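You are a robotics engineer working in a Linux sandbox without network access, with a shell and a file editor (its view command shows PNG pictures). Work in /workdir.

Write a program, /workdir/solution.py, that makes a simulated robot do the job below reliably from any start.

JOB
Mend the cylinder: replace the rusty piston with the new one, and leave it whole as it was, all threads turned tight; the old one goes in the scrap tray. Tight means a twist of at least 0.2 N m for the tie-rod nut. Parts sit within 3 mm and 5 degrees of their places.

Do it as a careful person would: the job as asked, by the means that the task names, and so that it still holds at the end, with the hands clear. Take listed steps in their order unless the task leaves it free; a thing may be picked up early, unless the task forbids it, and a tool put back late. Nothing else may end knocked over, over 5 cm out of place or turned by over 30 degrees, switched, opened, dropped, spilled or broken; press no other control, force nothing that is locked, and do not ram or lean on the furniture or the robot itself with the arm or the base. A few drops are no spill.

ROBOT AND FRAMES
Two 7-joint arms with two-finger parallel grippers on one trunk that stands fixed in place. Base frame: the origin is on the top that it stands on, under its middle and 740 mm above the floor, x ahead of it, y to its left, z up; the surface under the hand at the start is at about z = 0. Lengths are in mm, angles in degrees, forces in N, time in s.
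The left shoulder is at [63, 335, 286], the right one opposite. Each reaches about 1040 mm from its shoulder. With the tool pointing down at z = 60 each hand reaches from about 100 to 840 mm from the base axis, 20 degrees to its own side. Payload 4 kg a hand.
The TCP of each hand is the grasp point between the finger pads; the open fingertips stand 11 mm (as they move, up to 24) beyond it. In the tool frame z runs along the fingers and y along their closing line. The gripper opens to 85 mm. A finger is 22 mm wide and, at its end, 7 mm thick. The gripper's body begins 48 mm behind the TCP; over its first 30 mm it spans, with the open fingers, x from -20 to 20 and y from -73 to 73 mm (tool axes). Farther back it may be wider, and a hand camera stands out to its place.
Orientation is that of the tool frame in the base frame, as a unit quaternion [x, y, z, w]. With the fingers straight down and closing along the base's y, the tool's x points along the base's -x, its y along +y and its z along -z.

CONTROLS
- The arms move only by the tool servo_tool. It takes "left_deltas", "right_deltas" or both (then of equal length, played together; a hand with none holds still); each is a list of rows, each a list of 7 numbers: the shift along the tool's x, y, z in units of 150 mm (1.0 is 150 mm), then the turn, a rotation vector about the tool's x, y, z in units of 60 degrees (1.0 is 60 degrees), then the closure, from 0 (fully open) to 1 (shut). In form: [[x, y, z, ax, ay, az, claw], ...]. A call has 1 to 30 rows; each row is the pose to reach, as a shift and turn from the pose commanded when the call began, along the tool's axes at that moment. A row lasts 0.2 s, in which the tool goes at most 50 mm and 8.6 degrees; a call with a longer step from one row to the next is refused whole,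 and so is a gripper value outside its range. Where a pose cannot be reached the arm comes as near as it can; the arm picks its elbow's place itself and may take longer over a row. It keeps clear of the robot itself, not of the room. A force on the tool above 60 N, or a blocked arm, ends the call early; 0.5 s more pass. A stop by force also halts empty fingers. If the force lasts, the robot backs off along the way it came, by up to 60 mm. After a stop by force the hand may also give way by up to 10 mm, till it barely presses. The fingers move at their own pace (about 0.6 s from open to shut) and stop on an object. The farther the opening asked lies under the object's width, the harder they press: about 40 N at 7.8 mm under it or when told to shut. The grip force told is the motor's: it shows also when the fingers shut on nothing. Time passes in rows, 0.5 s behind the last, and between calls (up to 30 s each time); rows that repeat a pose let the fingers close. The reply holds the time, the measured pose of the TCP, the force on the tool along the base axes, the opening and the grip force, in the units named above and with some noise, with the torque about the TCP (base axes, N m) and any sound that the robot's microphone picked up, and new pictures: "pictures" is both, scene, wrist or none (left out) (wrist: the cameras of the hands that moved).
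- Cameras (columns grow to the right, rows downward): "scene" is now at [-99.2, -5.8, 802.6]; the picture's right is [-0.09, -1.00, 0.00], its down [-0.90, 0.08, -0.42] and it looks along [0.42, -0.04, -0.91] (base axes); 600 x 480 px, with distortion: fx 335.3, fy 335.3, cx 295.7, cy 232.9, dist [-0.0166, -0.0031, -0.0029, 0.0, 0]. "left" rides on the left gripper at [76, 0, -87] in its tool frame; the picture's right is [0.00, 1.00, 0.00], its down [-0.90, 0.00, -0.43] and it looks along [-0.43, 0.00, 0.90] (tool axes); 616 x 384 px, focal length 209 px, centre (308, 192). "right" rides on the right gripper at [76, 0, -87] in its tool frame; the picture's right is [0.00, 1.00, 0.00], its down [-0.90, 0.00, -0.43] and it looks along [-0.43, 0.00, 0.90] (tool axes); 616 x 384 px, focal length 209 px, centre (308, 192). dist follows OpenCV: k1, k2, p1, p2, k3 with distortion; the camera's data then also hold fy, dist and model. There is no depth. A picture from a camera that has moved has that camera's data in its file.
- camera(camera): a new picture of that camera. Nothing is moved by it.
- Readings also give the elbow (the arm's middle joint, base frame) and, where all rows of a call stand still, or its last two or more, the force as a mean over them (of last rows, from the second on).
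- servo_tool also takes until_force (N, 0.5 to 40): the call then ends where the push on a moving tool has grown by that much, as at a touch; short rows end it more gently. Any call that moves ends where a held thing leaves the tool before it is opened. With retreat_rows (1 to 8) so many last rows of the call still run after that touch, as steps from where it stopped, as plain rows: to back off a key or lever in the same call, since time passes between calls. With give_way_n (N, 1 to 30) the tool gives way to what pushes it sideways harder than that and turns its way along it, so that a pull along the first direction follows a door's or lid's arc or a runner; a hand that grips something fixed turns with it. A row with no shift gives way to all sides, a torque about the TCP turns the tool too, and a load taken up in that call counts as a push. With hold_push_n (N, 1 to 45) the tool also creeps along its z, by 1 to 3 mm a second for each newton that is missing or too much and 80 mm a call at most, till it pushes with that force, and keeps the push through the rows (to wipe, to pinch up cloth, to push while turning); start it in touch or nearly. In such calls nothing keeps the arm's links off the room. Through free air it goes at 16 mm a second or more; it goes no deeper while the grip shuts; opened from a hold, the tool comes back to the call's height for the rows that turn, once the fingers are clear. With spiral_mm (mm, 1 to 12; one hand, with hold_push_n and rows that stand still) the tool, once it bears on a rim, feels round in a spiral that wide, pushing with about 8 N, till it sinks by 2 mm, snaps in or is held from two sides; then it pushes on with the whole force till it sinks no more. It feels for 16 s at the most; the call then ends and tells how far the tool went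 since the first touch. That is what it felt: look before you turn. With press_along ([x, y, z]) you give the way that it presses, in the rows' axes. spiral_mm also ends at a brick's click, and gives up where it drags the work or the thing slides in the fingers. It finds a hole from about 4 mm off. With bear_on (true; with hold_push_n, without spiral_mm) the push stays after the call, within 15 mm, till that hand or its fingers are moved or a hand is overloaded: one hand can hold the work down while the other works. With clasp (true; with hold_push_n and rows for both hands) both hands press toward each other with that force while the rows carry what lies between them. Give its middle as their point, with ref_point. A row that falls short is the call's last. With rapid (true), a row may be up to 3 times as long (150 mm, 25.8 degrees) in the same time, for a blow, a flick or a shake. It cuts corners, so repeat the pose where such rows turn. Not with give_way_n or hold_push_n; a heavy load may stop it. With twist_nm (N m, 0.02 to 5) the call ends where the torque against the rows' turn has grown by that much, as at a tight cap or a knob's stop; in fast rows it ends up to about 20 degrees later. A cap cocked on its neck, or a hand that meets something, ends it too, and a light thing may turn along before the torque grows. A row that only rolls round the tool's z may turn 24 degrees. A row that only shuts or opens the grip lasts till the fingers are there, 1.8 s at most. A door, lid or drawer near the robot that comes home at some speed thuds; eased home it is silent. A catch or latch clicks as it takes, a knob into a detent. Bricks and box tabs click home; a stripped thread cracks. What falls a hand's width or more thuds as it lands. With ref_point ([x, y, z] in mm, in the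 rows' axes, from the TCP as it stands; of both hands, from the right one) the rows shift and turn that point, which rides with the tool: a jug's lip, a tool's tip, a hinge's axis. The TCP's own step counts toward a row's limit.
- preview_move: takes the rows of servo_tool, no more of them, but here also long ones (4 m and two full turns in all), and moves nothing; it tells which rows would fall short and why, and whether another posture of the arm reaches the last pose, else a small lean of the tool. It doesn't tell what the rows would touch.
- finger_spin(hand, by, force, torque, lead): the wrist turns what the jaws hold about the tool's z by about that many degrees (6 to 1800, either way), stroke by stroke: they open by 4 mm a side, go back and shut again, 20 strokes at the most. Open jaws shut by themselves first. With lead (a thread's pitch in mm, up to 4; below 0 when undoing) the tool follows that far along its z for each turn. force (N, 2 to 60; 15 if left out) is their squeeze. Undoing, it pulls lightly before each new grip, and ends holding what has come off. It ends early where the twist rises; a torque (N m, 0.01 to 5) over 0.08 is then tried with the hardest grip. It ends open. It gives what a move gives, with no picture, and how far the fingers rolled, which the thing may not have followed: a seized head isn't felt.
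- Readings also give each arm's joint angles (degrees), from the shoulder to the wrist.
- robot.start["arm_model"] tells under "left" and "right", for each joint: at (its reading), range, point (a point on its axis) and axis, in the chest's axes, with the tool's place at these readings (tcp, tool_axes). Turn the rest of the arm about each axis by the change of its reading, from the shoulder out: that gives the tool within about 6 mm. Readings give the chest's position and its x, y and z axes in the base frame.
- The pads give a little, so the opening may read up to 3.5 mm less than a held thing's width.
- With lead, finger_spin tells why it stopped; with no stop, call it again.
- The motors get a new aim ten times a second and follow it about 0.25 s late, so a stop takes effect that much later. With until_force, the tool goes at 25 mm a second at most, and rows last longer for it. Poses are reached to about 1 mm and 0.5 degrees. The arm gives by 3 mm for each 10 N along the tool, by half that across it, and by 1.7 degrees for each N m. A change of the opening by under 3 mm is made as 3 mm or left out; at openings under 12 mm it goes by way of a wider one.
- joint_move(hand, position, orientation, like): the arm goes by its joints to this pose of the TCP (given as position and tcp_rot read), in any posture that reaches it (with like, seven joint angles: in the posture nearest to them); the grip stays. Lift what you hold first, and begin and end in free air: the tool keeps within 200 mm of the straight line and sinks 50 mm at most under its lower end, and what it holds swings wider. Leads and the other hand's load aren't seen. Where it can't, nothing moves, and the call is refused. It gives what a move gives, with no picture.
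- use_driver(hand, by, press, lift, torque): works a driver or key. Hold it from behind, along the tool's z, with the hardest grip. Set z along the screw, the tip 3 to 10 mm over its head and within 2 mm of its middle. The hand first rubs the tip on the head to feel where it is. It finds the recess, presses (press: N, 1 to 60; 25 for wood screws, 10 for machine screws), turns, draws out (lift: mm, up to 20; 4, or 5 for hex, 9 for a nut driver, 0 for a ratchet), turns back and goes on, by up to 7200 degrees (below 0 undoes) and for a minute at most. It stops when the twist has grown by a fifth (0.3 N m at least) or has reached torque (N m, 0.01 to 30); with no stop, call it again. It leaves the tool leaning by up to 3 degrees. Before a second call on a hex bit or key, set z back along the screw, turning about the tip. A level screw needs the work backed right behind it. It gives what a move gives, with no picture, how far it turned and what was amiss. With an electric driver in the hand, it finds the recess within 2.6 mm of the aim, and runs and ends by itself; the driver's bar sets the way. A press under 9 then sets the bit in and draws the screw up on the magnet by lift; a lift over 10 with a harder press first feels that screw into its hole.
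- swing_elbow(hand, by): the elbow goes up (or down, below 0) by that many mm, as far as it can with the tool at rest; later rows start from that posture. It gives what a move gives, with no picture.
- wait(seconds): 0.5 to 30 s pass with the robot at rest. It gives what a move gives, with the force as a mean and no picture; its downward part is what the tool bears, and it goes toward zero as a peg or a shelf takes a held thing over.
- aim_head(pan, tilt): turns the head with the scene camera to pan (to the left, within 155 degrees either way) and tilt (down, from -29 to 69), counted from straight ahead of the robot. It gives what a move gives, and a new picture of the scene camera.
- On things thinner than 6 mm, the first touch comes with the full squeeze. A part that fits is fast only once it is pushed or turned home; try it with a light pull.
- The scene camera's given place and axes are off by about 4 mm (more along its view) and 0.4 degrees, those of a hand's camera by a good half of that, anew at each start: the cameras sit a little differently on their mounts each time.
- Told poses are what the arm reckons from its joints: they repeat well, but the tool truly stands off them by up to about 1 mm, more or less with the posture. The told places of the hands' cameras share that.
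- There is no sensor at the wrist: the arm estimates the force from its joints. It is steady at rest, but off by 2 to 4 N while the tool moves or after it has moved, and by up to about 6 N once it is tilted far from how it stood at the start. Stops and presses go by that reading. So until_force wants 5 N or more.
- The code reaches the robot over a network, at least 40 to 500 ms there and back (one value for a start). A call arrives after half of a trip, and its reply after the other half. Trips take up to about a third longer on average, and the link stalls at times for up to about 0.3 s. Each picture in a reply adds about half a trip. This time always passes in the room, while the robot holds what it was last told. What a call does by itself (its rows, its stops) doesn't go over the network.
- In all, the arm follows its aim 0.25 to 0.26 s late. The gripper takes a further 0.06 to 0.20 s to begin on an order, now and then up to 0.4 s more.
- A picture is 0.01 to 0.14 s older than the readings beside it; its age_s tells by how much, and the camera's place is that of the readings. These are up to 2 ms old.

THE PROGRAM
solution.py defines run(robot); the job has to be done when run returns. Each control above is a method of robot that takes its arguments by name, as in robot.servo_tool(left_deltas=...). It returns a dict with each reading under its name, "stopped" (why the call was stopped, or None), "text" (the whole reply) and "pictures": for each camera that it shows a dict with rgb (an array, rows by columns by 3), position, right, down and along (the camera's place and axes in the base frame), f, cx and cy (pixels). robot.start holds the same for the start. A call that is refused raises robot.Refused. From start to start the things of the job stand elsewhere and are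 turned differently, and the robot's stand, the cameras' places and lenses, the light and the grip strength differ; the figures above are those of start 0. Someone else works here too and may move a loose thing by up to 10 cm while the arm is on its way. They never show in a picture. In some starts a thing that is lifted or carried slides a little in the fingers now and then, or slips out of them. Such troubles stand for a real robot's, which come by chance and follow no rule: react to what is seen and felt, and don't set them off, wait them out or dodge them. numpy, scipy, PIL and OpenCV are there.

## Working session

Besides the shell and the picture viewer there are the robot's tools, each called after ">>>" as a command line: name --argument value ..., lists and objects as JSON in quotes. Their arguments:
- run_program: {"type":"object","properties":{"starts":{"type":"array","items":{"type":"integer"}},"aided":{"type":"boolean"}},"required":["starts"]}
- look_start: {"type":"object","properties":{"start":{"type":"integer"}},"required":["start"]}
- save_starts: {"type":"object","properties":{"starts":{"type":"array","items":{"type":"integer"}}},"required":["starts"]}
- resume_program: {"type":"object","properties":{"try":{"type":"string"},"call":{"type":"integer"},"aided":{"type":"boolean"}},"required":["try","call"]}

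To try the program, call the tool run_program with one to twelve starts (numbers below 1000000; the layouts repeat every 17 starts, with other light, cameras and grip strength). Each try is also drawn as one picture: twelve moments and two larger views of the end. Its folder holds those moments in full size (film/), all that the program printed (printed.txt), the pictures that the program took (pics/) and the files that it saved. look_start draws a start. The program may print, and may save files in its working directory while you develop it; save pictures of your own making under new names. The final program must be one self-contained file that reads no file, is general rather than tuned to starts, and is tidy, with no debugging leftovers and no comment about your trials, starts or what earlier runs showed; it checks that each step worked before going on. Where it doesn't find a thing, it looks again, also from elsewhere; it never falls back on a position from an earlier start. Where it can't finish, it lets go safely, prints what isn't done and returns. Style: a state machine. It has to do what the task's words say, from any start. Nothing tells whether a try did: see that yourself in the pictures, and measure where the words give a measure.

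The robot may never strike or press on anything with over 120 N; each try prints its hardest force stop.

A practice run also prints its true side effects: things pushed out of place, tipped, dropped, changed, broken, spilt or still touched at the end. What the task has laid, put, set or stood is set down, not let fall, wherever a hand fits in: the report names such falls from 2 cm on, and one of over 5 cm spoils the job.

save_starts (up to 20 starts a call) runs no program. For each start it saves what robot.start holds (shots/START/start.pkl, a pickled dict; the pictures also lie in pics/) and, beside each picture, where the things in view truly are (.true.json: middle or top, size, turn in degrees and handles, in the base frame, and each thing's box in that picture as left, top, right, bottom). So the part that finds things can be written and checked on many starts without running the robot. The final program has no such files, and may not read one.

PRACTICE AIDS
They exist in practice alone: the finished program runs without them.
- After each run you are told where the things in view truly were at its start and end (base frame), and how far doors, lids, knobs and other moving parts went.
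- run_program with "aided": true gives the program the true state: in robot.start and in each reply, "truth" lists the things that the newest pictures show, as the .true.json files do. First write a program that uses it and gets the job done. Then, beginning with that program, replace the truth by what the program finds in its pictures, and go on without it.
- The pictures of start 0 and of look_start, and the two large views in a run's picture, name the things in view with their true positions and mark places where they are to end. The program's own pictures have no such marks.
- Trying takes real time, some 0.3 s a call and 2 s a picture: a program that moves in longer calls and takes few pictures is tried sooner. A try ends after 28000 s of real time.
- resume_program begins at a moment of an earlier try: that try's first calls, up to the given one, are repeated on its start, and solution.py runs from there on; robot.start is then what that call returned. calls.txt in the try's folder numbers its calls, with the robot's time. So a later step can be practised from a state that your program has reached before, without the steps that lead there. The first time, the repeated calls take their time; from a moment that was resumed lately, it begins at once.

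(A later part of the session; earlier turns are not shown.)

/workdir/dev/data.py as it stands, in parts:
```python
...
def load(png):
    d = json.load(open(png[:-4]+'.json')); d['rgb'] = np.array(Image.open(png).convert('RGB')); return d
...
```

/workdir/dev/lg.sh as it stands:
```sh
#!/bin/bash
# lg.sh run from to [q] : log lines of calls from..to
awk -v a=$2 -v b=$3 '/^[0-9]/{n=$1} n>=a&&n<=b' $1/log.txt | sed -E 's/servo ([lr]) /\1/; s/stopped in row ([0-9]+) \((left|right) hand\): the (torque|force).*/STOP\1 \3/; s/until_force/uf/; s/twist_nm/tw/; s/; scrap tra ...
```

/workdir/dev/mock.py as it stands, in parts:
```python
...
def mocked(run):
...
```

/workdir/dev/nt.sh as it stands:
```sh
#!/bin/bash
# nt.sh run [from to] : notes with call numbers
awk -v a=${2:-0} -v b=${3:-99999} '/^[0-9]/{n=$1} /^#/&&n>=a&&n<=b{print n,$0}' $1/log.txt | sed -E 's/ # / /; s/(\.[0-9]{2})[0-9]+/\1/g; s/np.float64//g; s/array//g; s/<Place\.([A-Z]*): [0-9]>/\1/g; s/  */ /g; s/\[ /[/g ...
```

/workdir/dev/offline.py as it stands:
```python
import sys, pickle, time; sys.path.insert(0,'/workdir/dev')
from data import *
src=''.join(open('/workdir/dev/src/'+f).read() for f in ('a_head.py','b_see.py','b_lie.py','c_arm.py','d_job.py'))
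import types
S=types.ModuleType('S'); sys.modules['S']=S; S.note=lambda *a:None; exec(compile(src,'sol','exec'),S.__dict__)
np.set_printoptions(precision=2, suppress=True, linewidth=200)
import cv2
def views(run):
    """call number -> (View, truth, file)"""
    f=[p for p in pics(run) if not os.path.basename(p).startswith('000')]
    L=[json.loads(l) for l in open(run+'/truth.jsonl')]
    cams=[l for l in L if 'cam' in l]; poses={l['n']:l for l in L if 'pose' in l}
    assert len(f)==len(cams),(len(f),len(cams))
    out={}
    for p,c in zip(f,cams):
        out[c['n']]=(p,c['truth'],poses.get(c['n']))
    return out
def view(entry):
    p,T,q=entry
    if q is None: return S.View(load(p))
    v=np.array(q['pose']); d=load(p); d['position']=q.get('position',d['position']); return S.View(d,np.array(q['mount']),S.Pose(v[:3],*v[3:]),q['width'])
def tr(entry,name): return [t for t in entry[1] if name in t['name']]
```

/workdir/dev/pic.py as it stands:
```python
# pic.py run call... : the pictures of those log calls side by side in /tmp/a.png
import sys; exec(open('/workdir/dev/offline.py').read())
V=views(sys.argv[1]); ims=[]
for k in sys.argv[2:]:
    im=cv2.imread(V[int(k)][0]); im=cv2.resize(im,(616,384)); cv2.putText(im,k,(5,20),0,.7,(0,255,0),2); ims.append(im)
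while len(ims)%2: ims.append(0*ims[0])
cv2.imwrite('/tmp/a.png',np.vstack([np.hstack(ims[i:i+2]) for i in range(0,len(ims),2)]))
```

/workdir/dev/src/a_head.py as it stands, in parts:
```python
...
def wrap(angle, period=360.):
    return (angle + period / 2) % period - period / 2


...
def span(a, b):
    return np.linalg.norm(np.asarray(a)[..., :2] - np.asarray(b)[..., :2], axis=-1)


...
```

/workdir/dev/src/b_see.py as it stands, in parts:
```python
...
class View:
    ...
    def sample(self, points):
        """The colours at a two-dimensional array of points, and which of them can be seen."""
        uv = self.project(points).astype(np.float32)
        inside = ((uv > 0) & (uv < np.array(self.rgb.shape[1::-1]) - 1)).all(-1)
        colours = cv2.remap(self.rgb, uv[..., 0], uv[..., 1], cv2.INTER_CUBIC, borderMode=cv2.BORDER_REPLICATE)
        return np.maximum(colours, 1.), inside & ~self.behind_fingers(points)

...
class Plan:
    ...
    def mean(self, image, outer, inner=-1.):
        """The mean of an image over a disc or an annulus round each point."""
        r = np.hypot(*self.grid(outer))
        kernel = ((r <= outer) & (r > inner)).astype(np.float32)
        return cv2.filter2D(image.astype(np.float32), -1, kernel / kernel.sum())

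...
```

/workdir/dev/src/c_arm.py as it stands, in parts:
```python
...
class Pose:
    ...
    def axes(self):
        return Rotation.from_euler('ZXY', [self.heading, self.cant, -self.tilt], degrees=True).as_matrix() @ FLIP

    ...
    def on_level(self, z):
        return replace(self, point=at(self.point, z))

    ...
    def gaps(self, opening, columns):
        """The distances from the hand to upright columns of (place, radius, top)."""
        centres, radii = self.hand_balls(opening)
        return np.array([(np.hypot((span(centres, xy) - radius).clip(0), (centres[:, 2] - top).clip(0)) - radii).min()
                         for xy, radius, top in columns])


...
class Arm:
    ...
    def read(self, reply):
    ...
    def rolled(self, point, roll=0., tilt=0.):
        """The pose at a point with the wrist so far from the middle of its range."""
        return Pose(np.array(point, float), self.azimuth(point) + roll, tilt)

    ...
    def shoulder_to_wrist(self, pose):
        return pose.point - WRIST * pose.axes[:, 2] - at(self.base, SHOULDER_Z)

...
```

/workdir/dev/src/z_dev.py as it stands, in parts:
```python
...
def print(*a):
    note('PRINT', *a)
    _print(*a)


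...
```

View /tmp/a.png

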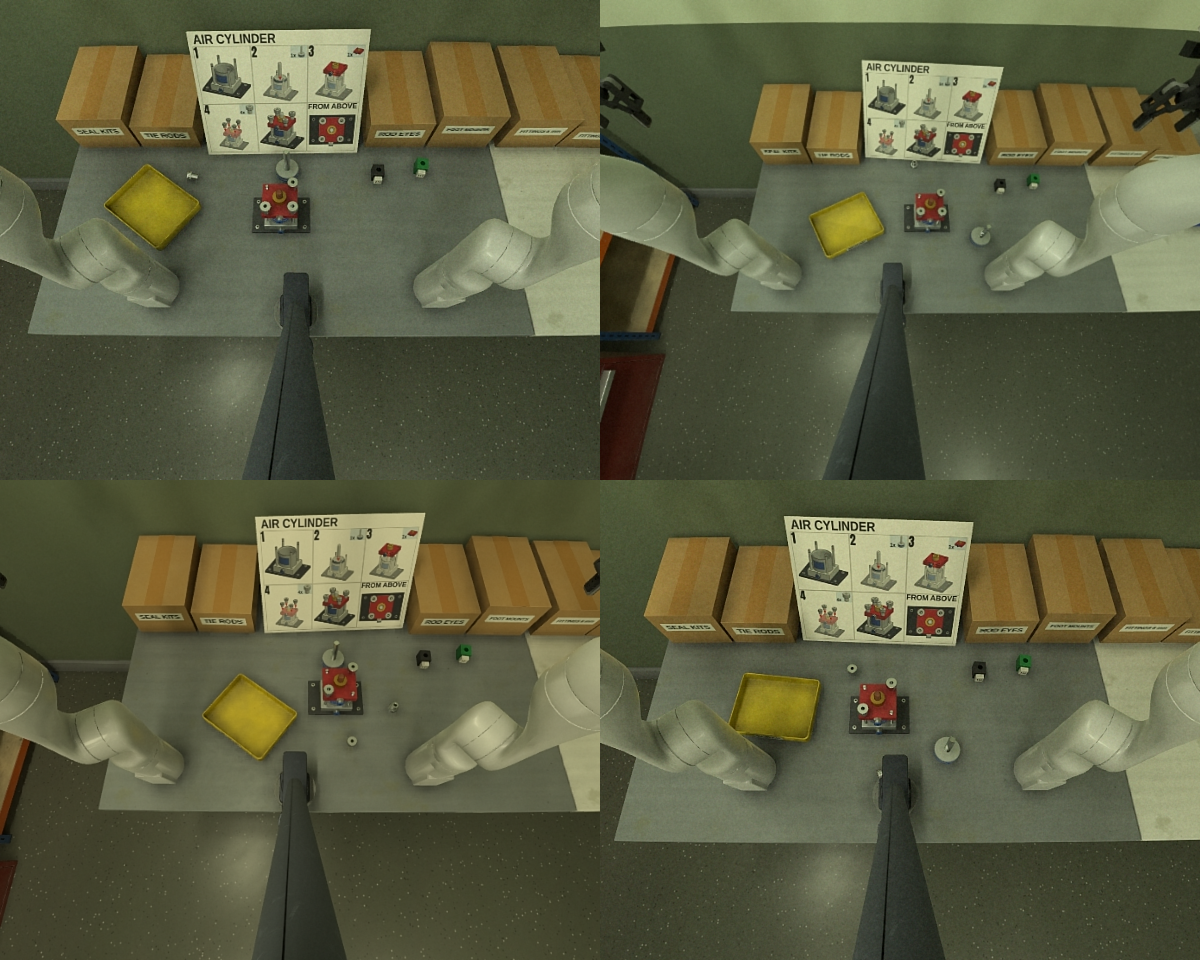

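```bash
cd /workdir; for r in runs/01[0-9]_* runs/02[0-4]_*; do [ -f $r/log.txt ] || continue; awk -v r=$r '/# DROP/{d=1} /^[0-9]/{prev2=prev; prev=$0} /slipped|slid in/{ if(!d) {print r; print "   " substr(prev2,1,150); print "   " substr(prev,1,250)}; d=0}' $r/log.txt; done | sed -E 's/ q( -?[0-9]+){7}//' | head -60
```

```text
runs/015_start53
   394 t700.0 servo r  n=11 o=6 p 147.2 210.3 216.0 h41.1 t-22.1 c-0.1 F 0.0 0.7 -3.4 Mz 0.01 w 15.7 41.5  
   395 camera camera=right
runs/015_start53
   446 t762.7 servo r  n=9 o=22 p 146.4 210.0 178.6 h-0.2 t0.2 c-0.2 F -0.4 1.6 -3.7 Mz 0.02 w 31.9 42.3  
   447 camera camera=right
runs/015_start53
   476 t793.6 servo r  n=9 o=22 p 146.3 211.2 180.7 h0.1 t-0.1 c0.3 F 2.3 0.3 -2.9 Mz -0.04 w 31.9 41.5  
   477 camera camera=right
runs/015_start53
   897 t1650.5 servo r  n=17 o=15 p 177.5 179.5 169.2 h-173.3 t-0.1 c-0.2 F 2.1 1.6 -1.9 Mz 0.02 w 24.9 40.6  
   898 camera camera=right
runs/015_start53
   924 t1687.6 servo r  n=27 o=15 p 177.5 178.9 167.8 h-172.8 t0.1 c-0.0 F 0.1 -1.2 -1.6 Mz -0.01 w 24.9 41.3  
   925 camera camera=right
runs/015_start53
   949 t1723.3 servo r  n=27 o=15 p 177.5 179.6 169.0 h-173.3 t-0.0 c-0.1 F 1.6 0.6 -1.7 Mz 0.16 w 24.4 40.3  
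   950 camera camera=right
runs/015_start54
   348 t680.5 servo r  n=7 o=22 p 253.4 39.4 178.6 h90.4 t-0.2 c0.0 F 2.8 0.1 -3.7 Mz -0.05 w 32.0 38.3  
   349 camera camera=right
runs/019_start71
   66 t159.0 servo r  n=2 o=15 p 285.9 70.5 169.6 h170.2 t-0.0 c0.1 F -1.5 0.3 1.2 Mz -0.19 w 25.0 45.9  
   67 t161.7 servo r  n=15 o=15 p 316.6 136.8 168.5 h89.0 t-0.3 c-0.0 F -0.7 -2.0 1.2 Mz 0.02 w 14.4 0.0 stopped in row 12 (right hand): the held heard: thud
runs/019_start76
   281 t664.9 servo l until_force=20 n=3 o=22 p 361.3 -4.0 48.6 h-47.6 t0.1 c-0.2 F 0.9 0.3 -0.2 Mz -0.2 w 31.9 0.0  
   282 t665.5 servo l  n=7 o=22 p 361.6 -4.1 51.9 h-47.6 t0.0 c-0.1 F 0.6 -0.5 -1.1 Mz -0.19 w 22.1 0.0 stopped in row 1 (left hand): the held t 
runs/023_start85
   694 t1293.0 servo l until_force=20 n=8 o=0 p 221.9 -77.7 117.4 h-55.1 t-31.8 c-0.1 F -3.8 -3.2 0.0 Mz -0.15 w 25.2 52.0 stopp
   695 t1294.4 servo l  n=3 o=0 p 225.3 -79.0 172.6 h-54.9 t-30.8 c-0.3 F -2.5 -0.6 0.2 Mz -0.21 w 0.0 37.8 stopped in row 3 (left hand): the held t 
runs/023_start87
   894 t2094.9 servo l  n=13 o=15 p 114.8 242.3 169.8 h2.1 t-32.0 c0.0 F -1.2 -2.4 0.3 Mz -0.03 w 24.5 41.3  
   895 camera camera=left
runs/023_start88
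   1187 t2544.4 servo r until_force=20 n=8 o=0 p 224.1 72.7 118.4 h71.4 t-31.8 c0.4 F 0.9 -1.7 1.4 Mz 0.01 w 24.8 40.6 stopped i
   1188 t2546.0 servo r  n=3 o=0 p 224.0 72.5 169.3 h71.2 t-31.8 c0.5 F -0.3 -1.2 0.8 Mz 0.0 w 0.0 30.6 stopped in row 3 (right hand): the held  
```

```bash
cd /workdir; W=170 dev/nt.sh runs/024_start90 215 | grep -v tint | grep -E "PRINT|righting|astray 0.[3-9]" | head -30; echo; W=170 dev/nt.sh runs/024_start89 260 | grep -E "PRINT|righting"; echo;  W=170 dev/nt.sh runs/024_start92 | grep -v tint | head -50
```

```text
244 astray 0.31 [327.66 9 0 ] ((89.97), -15.19)
246 righting 89.97 0.0 [335.38 6.9 17 -15.19 0 0 ] [206.37 -28.78 21 104.08 0 0 ]
248 PRINT retrieve: the fingers met something on the way to the nut
392 PRINT search: the nut is not to be found
545 PRINT search: the nut is not to be found
550 PRINT Not done: SEARCH

298 PRINT search: the nut is not to be found
406 PRINT search: the nut is not to be found
460 righting 180.0 94.0 [222.69 -268.18 25 20.4 -32 0 ] [290.26 -278.46 21 -29.27 62 0 ]
490 righting 74.0 0.0 [311.69 -290.65 17.17 -211.19 0 0 ] [134.26 -38.46 21 -118.6 0 0 ]
497 PRINT retrieve: the part has slipped out of the fingers
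582 PRINT search: the arm falls short
588 PRINT Not done: SEARCH

 STATE SURVEY
9 STATE MEASURE
28 calibrated [0.62 -0.47 -0.68 0.16 -0.02 -0.03] [254.14 -110.31] 0.32 0.17 -179.68
28 STATE REMOVE_NUT
69 DROP nut
70 PRINT remove_nut: the part has slipped out of the fingers
72 STATE SEARCH
81 examine [336.68 -130.28] 3 [(([313.45, -101.38]), 0.0, 0.0, BENCH), (([313.01, -101.67]), 0.0, 0.0, BENCH), (([313.82, -102.27]), 0.0, 0.0, BENCH)]
81 STATE REMOVE_NUT
120 DROP nut
121 PRINT remove_nut: the part has slipped out of the fingers
123 STATE SEARCH
132 examine [374.18 -182.21] 3 [(([374.65, -183.46]), 0.0, 0.0, BENCH), (([374.57, -183.4 ]), 0.0, 0.0, BENCH), (([374.64, -183.85]), 0.0, 0.0, BENCH)]
132 STATE REMOVE_NUT
169 DROP nut
170 PRINT remove_nut: the part has slipped out of the fingers
172 STATE SEARCH
181 examine [216.12 -14.54] 3 []
181 astray 0.47 [181.67 -44.27 0 ] ((91.31), 135.40)
190 examine [181.67 -44.27] 3 []
190 astray 0.48 [181.82 -44.63 0 ] ((90.62), 134.27)
190 STATE RETRIEVE
192 righting 90.63 0.0 [176.24 -38.9 17 134.27 -12 0 ] [206.14 21.69 21 67.43 -12 0 ]
204 STATE SEARCH
213 examine [206.35 22.69] 3 []
213 astray 0.41 [204.4 16.23 2.59] ((86.99), 69.13)
213 STATE RETRIEVE
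215 righting 86.99 86.99 [207.25 23.7 19.59 69.13 -32 0 ] [146.14 -26.31 21 234.16 54.99 0 ]
227 STATE SEARCH
237 examine [145.68 -26.14] 3 [(([141.32, -32.65]), 0.0, 0.0, BENCH), (([141.41, -32.34]), 0.0, 0.0, BENCH), (([141.43, -32.75]), 0.0, 0.0, BENCH)]
241 PRINT The cylinder is mended.
```

```bash
cd /workdir; dev/lg.sh runs/024_start90 241 262 | cut -c1-220; echo; dev/lg.sh runs/024_start89 458 500 | cut -c1-200 | grep -v preview; echo; dev/lg.sh runs/024_start89 578 584 q | cut -c1-420
```

```text
241 cam right
  T new 356,-35,50 y1; head 247,-161,92 y-90; nut 223,-130,108 y-90; nut 223,-192,108 y-90; nut 327,6,12 y-101 t90; nut 285,-192,108 y-90; rusty 254,-161,80 y-90 t0
242 preview r  n=5 o=66 ok
243 t478.7 r n=16 o=66 p 317 14.5 169.7 h153.4 t-0 c0 F 0.9 0.1 0.3 Mz 0.15 w 66 0  
244 cam right
  T new 356,-35,50 y1; head 247,-161,92 y-90; nut 223,-130,108 y-90; nut 223,-192,108 y-90; nut 327,6,12 y-101 t90; nut 285,-192,108 y-90; rusty 254,-161,80 y-90 t0
# examine [317.  15.] 3 []
# tint 0.31 [328.   9.   0.] [1.3  1.3  1.23]
# tint 0.3 [327.   6.   0.] [2.18 2.07 2.32]
# astray 0.31 [327.66   9.     0.  ] (np.float64(89.9703941724269), -15.190230542432761)
# STATE RETRIEVE
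245 preview r  n=7 o=45 ok
246 preview r  n=4 o=45 ok
# righting 89.97 0 [335.38   6.9   17.   -15.19   0.     0.  ] [206.37 -28.78  21.   104.08   0.     0.  ]
247 t487.7 r n=28 o=42 p 335.8 6.8 52.4 h-15.2 t-0.2 c-0.1 F -0.1 1.3 0.7 Mz 0.06 w 42 0  
248 t489.7 ruf=9 n=8 o=42 p 335.9 7 33.2 h-15.2 t-0.1 c-0.1 F -0.9 0.7 1.9 Mz 0.16 w 42 0.1 STOP7 force
# PRINT retrieve: the fingers met something on the way to the nut
249 t491.1 r n=2 o=51 p 335.9 7 33.1 h-15.2 t-0.1 c-0.1 F -0.1 0.6 0.6 Mz 0.14 w 51.2 0.1  
250 t493.1 r n=7 o=51 p 335.6 6.9 170.3 h-15.2 t-0.1 c-0 F 0.1 1.2 0.2 Mz 0.07 w 51.2 0  
# STATE SEARCH
251 preview r  n=3 o=66 ok
252 t495.2 r n=7 o=66 p 327.7 8.3 169.7 h-48.1 t0.2 c0.2 F 0.7 0 0.3 Mz 0.15 w 66 0  
253 cam right
  T new 356,-35,50 y1; head 247,-161,92 y-90; nut 223,-130,108 y-90; nut 223,-192,108 y-90; nut 327,6,12 y-101 t90; nut 285,-192,108 y-90; rusty 254,-161,80 y-90 t0
254 preview r  n=5 o=66 ok
255 t499.2 r n=16 o=66 p 327.2 9.7 170 h51.2 t-0 c-0.1 F -0.6 1.6 0.7 Mz 0.12 w 66 0.1  
256 cam right
  T new 356,-35,50 y1; head 247,-161,92 y-90; nut 223,-130,108 y-90; nut 223,-192,108 y-90; nut 327,6,12 y-101 t90; nut 285,-192,108 y-90; rusty 254,-161,80 y-90 t0
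257 preview r  n=5 o=66 ok
258 t503.2 r n=16 o=66 p 328 8.7 169.4 h151.8 t0.1 c0.1 F -0.5 0.8 0.1 Mz 0.2 w 66 0.1  
259 cam right
  T new 356,-35,50 y1; head 247,-161,92 y-90; nut 223,-130,108 y-90; nut 223,-192,108 y-90; nut 327,6,12 y-101 t90; nut 285,-192,108 y-90; rusty 254,-161,80 y-90 t0
# examine [327.66   9.  ] 3 []
# tint 0.31 [327.   9.   0.] [1.29 1.26 1.17]
# astray 0.26 [327.31   9.35   0.  ] (np.float64(90.2604994887772), -13.508584602035057)
260 preview l  n=3 o=85 ok
261 t507.6 l n=1 o=85 p 280.2 540.4 389.5 h-0 t0.1 c0 F -0.1 0.2 -1.6 Mz 0.07 w 85.2 0.1  
262 t508.7 joint l  p 280.2 540.4 389.5 h-0 t0.1 c0 F -0.1 0.3 -1.6 Mz 0.05 w 85.2 0.1  

458 cam left
  T new 369,-108,50 y-109; head 247,-111,92 y-90; nut 223,-80,108 y-90; nut 223,-268,14 y93 t180; nut 122,-146,14 y135; nut 285,-142,108 y-90; rusty 254,-111,80 y-90 t0
# examine [ 226.9 -268. ] 3 []
# tint 0.63 [ 223. -268.    0.] [0.49 0.49 0.45]
# tint 0.42 [ 223. -268.    0.] [0.47 0.48 0.43]
# tint 0.63 [ 223. -268.    0.] [0.48 0.49 0.45]
# tint 0.42 [ 224. -268.    0.] [0.47 0.5  0.45]
# tint 0.42 [ 223. -268.    0.] [0.47 0.49 0.43]
# tint 0.63 [ 223. -268.    1.] [0.46 0.49 0.35]
# tint 0.41 [ 223. -268.    0.] [0.47 0.49 0.38]
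# astray 0.63 [ 222.69 -268.18    0.  ] (np.float64(179.9428283830289), -99.60021931587575)
# STATE RETRIEVE
# righting 180 94 [ 222.69 -268.18   25.     20.4   -32.      0.  ] [ 290.26 -278.46   21.    -29.27   62.      0.  ]
461 t1170.3 l n=10 o=42 p 222.6 -268.5 52.6 h20.4 t-31.8 c-0.1 F 1.8 0 -0.3 Mz -0.06 w 42.4 0.1  
462 t1172.4 luf=9 n=6 o=42 p 223 -267.9 25.3 h20.4 t-31.7 c-0.1 F 1.7 -1 0.4 Mz -0.04 w 42.4 0.1  
463 t1174 l n=2 o=0 p 224 -268.2 27.3 h20.4 t-31.5 c-0.2 F 1 0 4 Mz 0.03 w 14.8 48.8  
464 t1175.5 luf=20 n=3 o=0 p 223.1 -268 35.8 h20.4 t-31.6 c-0.2 F 1.1 0 -0.9 Mz 0.02 w 14.8 49  
465 t1177.8 l n=7 o=0 p 222.1 -267.9 168.9 h20.4 t-31.6 c-0.1 F 1.4 -0.5 -1.8 Mz -0.12 w 14.8 48.7  
466 t1182.2 l n=15 o=0 p 290.2 -279.2 169.4 h-29 t61.8 c-0 F 0.3 0.1 -1.6 Mz -0.1 w 14.8 48.9  
467 t1184.2 l n=6 o=0 p 290.1 -278.3 66.1 h-29 t61.8 c-0 F 0.5 -0.5 2 Mz 0.03 w 14.8 48.8  
468 t1186.5 luf=9 n=7 o=0 p 289.7 -278.4 35.2 h-28.9 t61.8 c-0.1 F 1.3 -1.9 2.3 Mz 0.09 w 14.8 48.1  
469 t1190 luf=7 n=18 o=0 p 290.6 -279.3 17.5 h-28.8 t61.9 c-0.1 F 1.3 -1.2 1.4 Mz 0.02 w 14.8 49.4 STOP14 force
470 t1191.7 l n=2 o=35 p 290.4 -278.5 16.8 h-28.8 t62.1 c-0.1 F 1.9 -1 -0.3 Mz -0.05 w 34.8 0.1  
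471 t1193 l n=2 o=35 p 290 -278 52.5 h-29 t61.9 c-0.2 F 0.9 -2 -1.8 Mz 0.07 w 34.8 0.1  
# STATE SEARCH
473 t1199.9 l n=28 o=66 p 291 -279.5 170.1 h-169.4 t-0 c-0.3 F 1.8 0.4 -2.1 Mz 0.07 w 66 0.1  
474 cam left
  T new 369,-108,50 y-109; head 247,-111,92 y-90; nut 223,-80,108 y-90; nut 303,-285,12 y61 t90; nut 122,-146,14 y135; nut 285,-142,108 y-90; rusty 254,-111,80 y-90 t0
476 t1204.1 l n=12 o=66 p 289.9 -278.2 169.5 h-99.5 t0.4 c-0.2 F -0.9 0.1 1.7 Mz 0.06 w 66 0.1  
477 cam left
  T new 369,-108,50 y-109; head 247,-111,92 y-90; nut 223,-80,108 y-90; nut 303,-285,12 y61 t90; nut 122,-146,14 y135; nut 285,-142,108 y-90; rusty 254,-111,80 y-90 t0
483 t1210.1 l n=12 o=66 p 280.1 -230.5 170.8 h-168.2 t-0.3 c0 F -0.5 -0.9 1.1 Mz 0.09 w 66 0  
484 cam left
  T new 369,-108,50 y-109; head 247,-111,92 y-90; nut 223,-80,108 y-90; nut 303,-285,12 y61 t90; nut 122,-146,14 y135; nut 285,-142,108 y-90; rusty 254,-111,80 y-90 t0
# examine [ 290.35 -278.55] 3 []
# tint 0.41 [ 305. -286.    0.] [1.39 1.4  1.31]
# tint 0.41 [ 305. -287.    0.] [1.33 1.33 1.23]
# tint 0.4 [ 303. -285.    0.] [1.35 1.35 1.28]
# astray 0.41 [ 305.11 -286.67    0.17] (np.float64(73.99858800835496), -31.194849322222517)
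# STATE RETRIEVE
# righting 74 0 [ 311.69 -290.65   17.17 -211.19    0.      0.  ] [ 134.26  -38.46   21.   -118.6     0.      0.  ]
491 t1219.3 l n=11 o=42 p 311 -289.6 53 h148.8 t0.1 c-0.2 F 0.9 -1.9 0.5 Mz 0.17 w 42 0  
492 t1220.4 l n=1 o=42 p 311.8 -290.5 52.8 h148.8 t0.1 c-0.2 F 1.3 0.5 0.3 Mz 0.13 w 42 0  
493 t1222.9 luf=9 n=8 o=42 p 311.3 -290.1 16.5 h148.8 t0.1 c-0.2 F 0.7 0 0.8 Mz 0.16 w 42 0  
494 t1224.5 l n=2 o=15 p 311.5 -290.2 16.6 h148.8 t0.1 c-0.2 F 1.1 -0.3 0.8 Mz 0.16 w 24.4 42.8  
495 t1226.2 luf=20 n=4 o=15 p 311.5 -290 35.7 h148.8 t0.1 c-0.2 F 0.1 -0.6 -1 Mz 0.09 w 24.4 42  
496 t1228.5 l n=7 o=15 p 311.4 -290.5 169.2 h148.9 t0.1 c-0.2 F -0.2 -0.4 -0.1 Mz 0.02 w 24.4 42.8  
# DROP nut
497 t1232.6 l n=15 o=15 p 178.7 -120.3 168 h-147.1 t0.3 c0.2 F 0.5 -2.4 1.8 Mz 0.01 w 14.8 0  heard: thud
# PRINT retrieve: the part has slipped out of the fingers
498 t1234.1 l n=2 o=24 p 178.7 -120.3 167.9 h-147.1 t0.3 c0.2 F 0.6 -2.6 1.5 Mz 0.01 w 23.6 0  
499 t1235.2 l n=1 o=24 p 178.8 -120.3 169.1 h-147.1 t0.3 c0.2 F 0.4 -1.6 0.6 Mz -0.02 w 23.6 0.1  
# STATE SEARCH

578 preview l  n=4 o=66 ok
579 t1346.6 l n=12 o=66 p 160.5 -73 168.4 h-17.7 t-31.2 c-0.4 F 0.6 -1.8 -0.2 Mz 0.12 w 66.5 0.1 q 98 63 84 87 119 -117 -175  
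580 cam left
  T new 369,-108,50 y-109; head 247,-111,92 y-90; nut 223,-80,108 y-90; nut 125,-325,12 y118 t90; nut 122,-146,14 y135; nut 285,-142,108 y-90; rusty 254,-111,80 y-90 t0
# examine [160.29 -76.26] 3 []
# astray 0.2 [210.93 -53.82  13.31] (np.float64(74.24721531548329), -9.175664692617753)
581 preview l  n=7 o=66 ok
582 t1356.8 l n=26 o=66 p 164.6 -99.4 170.7 h-57.9 t-23 c-0.3 F -0.1 -1.9 1.5 Mz 0.04 w 66.5 0 q 104 58 74 75 133 -106 -156  left hand out of reach, approached as far as the arm can: row 8 (row 8: the arm would meet the robot's bo
# PRINT search: the arm falls short
583 t1358.3 l n=2 o=76 p 165.8 -99.3 170.4 h-57.8 t-23 c-0.3 F -0.3 -3 0.7 Mz 0 w 75.1 0.1 q 104 58 74 75 133 -106 -156  
584 t1359.4 l n=1 o=76 p 165.8 -99.3 170.4 h-57.8 t-23 c-0.3 F -0.4 -2.8 0.8 Mz 0.01 w 75.1 0.1 q 104 58 74 75 133 -106 -156  
```

```bash
cd /workdir; python3 dev/pic.py runs/024_start90 238 241 244 253; python3 - <<'E'
import pickle
s=pickle.load(open('/workdir/shots/100/start.pkl','rb'))
print(s.keys())
E
```

```text
dict_keys(['stopped', 'text', 'time_s', 'left_position', 'left_tcp_rot', 'left_ft_force', 'left_moment', 'left_grip_width', 'left_grip_force', 'left_joint angles', 'left_elbow', 'right_position', 'right_tcp_rot', 'right_ft_force', 'right_moment', 'right_grip_width', 'right_grip_force', 'right_joint angles', 'right_elbow', 'chest position', 'chest axes', 'head pan, tilt', 'pictures', 'arm_model'])
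```

View /tmp/a.png

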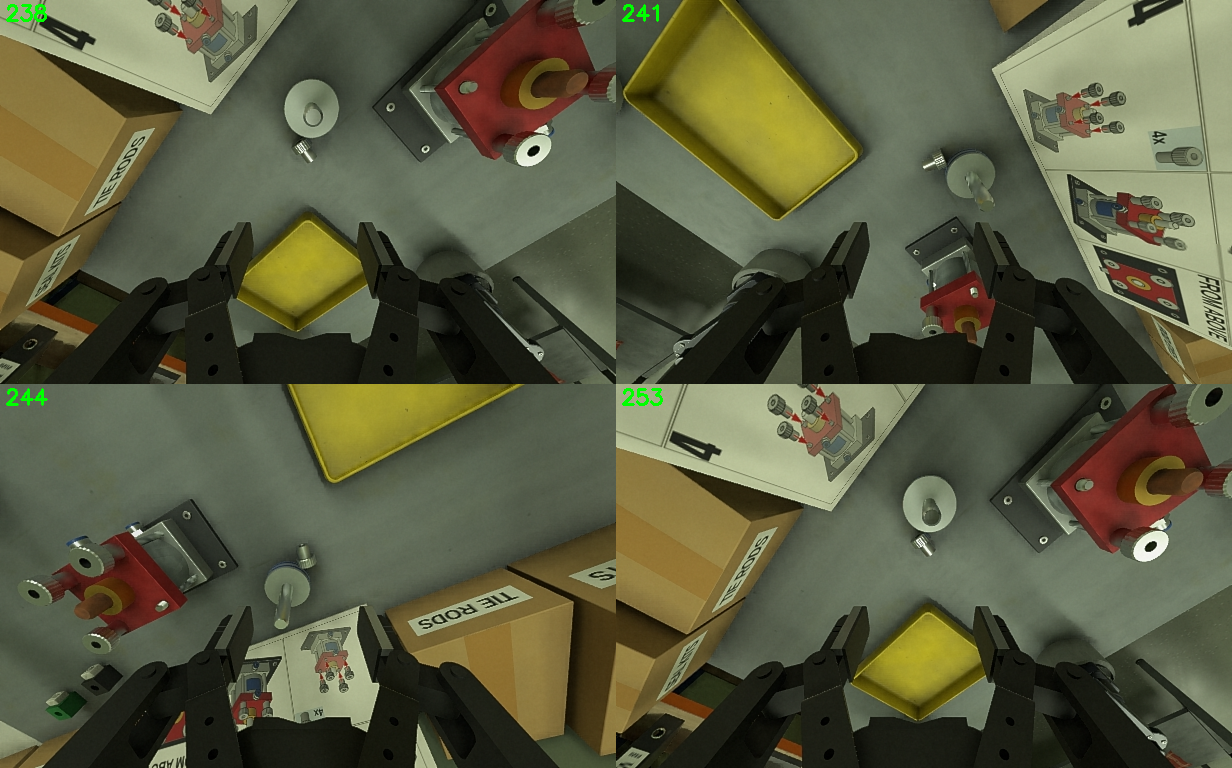

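```bash
cd /workdir; cat > /tmp/t5.py <<'E'
exec(open('/workdir/dev/mock.py').read())
j=mocked('runs/024_start91'); print(j.main.name)
for xy in [(53,27),(67,7)]:
  for arm in j.arms:
    R=[]
    for tilt in S.TILTS+S.STEEP_TILTS:
        for roll in range(-180,181,15):
            p=arm.rolled((*xy,17),roll,tilt)
            g=min(p.on_level(z).gaps(42,arm.body).min() for z in (17,90,169)); d=[np.linalg.norm(arm.shoulder_to_wrist(p.on_level(z))) for z in (17,90,169)]
            if 254<min(d) and max(d)<720: R.append((round(g),tilt,roll,round(S.wrap(p.heading))))
    print(xy,arm.name,sorted(R)[::-1][:8])
E
python3 /tmp/t5.py; cat dev/ed.py
```

```text
right
(53, 27) left [(8, 62, -75, -166), (8, 45, -75, -166), (8, 32, -75, -166), (8, -32, 105, 14), (8, -38, 105, 14), (5, 62, -60, -151), (5, 45, -60, -151), (5, 32, -60, -151)]
(53, 27) right [(9, 62, 105, -164), (9, 45, 105, -164), (9, 32, 105, -164), (9, -32, -75, 16), (9, -38, -75, 16), (4, 62, 120, -149), (4, 45, 120, -149), (4, 32, 120, -149)]
(67, 7) left [(18, 62, -90, -179), (18, 45, -90, -179), (18, 32, -90, -179), (18, -32, 90, 1), (18, -38, 90, 1), (14, 62, -75, -164), (14, 45, -75, -164), (14, 32, -75, -164)]
(67, 7) right [(17, 62, 90, 179), (17, 45, 90, 179), (17, 32, 90, 179), (17, -32, -90, -1), (17, -38, -90, -1), (15, 62, 105, -166), (15, 45, 105, -166), (15, 32, 105, -166)]
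class F:
    def __init__(s,name): s.p='/workdir/dev/src/'+name; s.s=open(s.p).read()
    def rep(s,a,b):
        assert s.s.count(a)==1,(s.s.count(a),a); s.s=s.s.replace(a,b); return s
    def between(s,a,b,new):
        assert s.s.count(a)==1,(s.s.count(a),a)
        i=s.s.index(a); j=s.s.index(b,i+len(a)) if b else len(s.s); s.s=s.s[:i]+new+s.s[j:]; return s
    def __enter__(s): return s
    def __exit__(s,e,*a):
        if e is None: open(s.p,'w').write(s.s)
```

```bash
cd /workdir; cat > /tmp/t6.py <<'E'
exec(open('/workdir/dev/offline.py').read())
import glob
# colour statistics of true fallen nuts, and of the solenoids
def stats(vs,mid,r):
    out=[]
    for v in vs:
        pts=mid+ (np.stack(np.meshgrid(np.linspace(-1,1,7),np.linspace(-1,1,7)),-1)*r)@v.axes[:,:2].T
        c,seen=v.sample(pts)
        if seen.mean()<.9: continue
        c=c.reshape(-1,3)/np.median(v.rgb)
        out.append([np.median(c.min(1)),np.percentile(c.min(1),75),np.median(c.min(1)/c.max(1))])
    return np.mean(out,0) if out else None
for run in sorted(glob.glob('runs/02[34]_*')):
    V=views(run); done={}
    for k in sorted(V):
        if V[k][2] is None or V[k][2]['pose'][2]>200: continue
        for t in tr(V[k],'nut'):
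            if t['centre'][2]<20 and S.span(t['centre'],V[k][2]['pose'][:2])<70:
                key=(tuple(np.round(np.array(t['centre'])/4)),t.get('tilt'))
                done.setdefault(key,[]).append((k,t['centre']))
    for key,l in done.items():
        if key[1] and len(l)>1: print(run[-10:],l[0][1],key[1],len(l),stats([view(V[k]) for k,_ in l[:3]],np.array(l[0][1]),7))
E
python3 /tmp/t6.py; python3 - <<'E'
import json,glob
T=json.load(open(glob.glob('/workdir/shots/100/pics/*scene*true.json')[0]))
print([ (t['name'],t.get('centre',t.get('top')),t.get('size')) for t in (T if isinstance(T,list) else T['things'])])
E
```

```text
23_start87 [142.0, 98.0, 11.0] 74 8 [1.09 1.2  0.93]
23_start87 [190.0, 80.0, 14.0] 180 3 [1.42 1.87 0.94]
23_start87 [360.0, 392.0, 12.0] 90 3 [1.53 1.93 0.91]
23_start88 [171.0, -43.0, 11.0] 74 3 [1.71 2.12 0.93]
23_start88 [109.0, 102.0, 12.0] 90 18 [1.52 2.12 0.92]
24_start89 [223.0, -268.0, 14.0] 180 24 [1.18 1.67 0.92]
24_start89 [303.0, -285.0, 12.0] 90 3 [1.13 1.43 0.93]
24_start90 [261.0, -57.0, 14.0] 180 6 [1.52 2.28 0.92]
24_start90 [164.0, -64.0, 12.0] 90 9 [1.04 1.92 0.91]
24_start90 [239.0, -26.0, 11.0] 75 3 [1.16 1.3  0.92]
24_start90 [327.0, 6.0, 12.0] 90 27 [1.13 1.73 0.91]
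24_start91 [53.0, 27.0, 12.0] 90 3 [1.27 1.67 0.92]
24_start92 [181.0, -45.0, 12.0] 90 6 [1.3  1.62 0.93]
24_start92 [204.0, 15.0, 12.0] 90 3 [1.42 2.09 0.91]
[('new piston', [71.0, -134.0, 50.0], [62.0, 62.0, 100.0]), ('cylinder head', [197.0, -11.0, 92.0], [84.0, 98.0, 36.0]), ('tie-rod nut', [173.0, 20.0, 108.0], [25.0, 25.0, 28.0]), ('tie-rod nut', [173.0, -42.0, 108.0], [25.0, 25.0, 28.0]), ('tie-rod nut', [235.0, 20.0, 108.0], [25.0, 25.0, 28.0]), ('tie-rod nut', [235.0, -42.0, 108.0], [25.0, 25.0, 28.0]), ('rusty piston', [204.0, -11.0, 80.0], [62.0, 62.0, 100.0]), ('scrap tray', [239.0, 324.0, 4.0], [192.0, 152.0]), ('cylinder leaflet', [517.0, -11.0, 133.0], [420.0, 193.0, 265.0]), ('stock carton', [549.0, 306.0, 45.0], [170.0, 260.0, 90.0]), ('stock carton', [549.0, -328.0, 50.0], [170.0, 260.0, 100.0]), ('black solenoid', [319.0, -271.0, 16.0], [30.0, 46.0, 32.0]), ('scrap tray', [239.0, 324.0, 15.0], [200.0, 160.0, 30.0]), ('stock carton', [549.0, 486.0, 60.0], [170.0, 260.0, 120.0]), ('green solenoid', [339.0, -391.0, 16.0], [30.0, 46.0, 32.0])]
```

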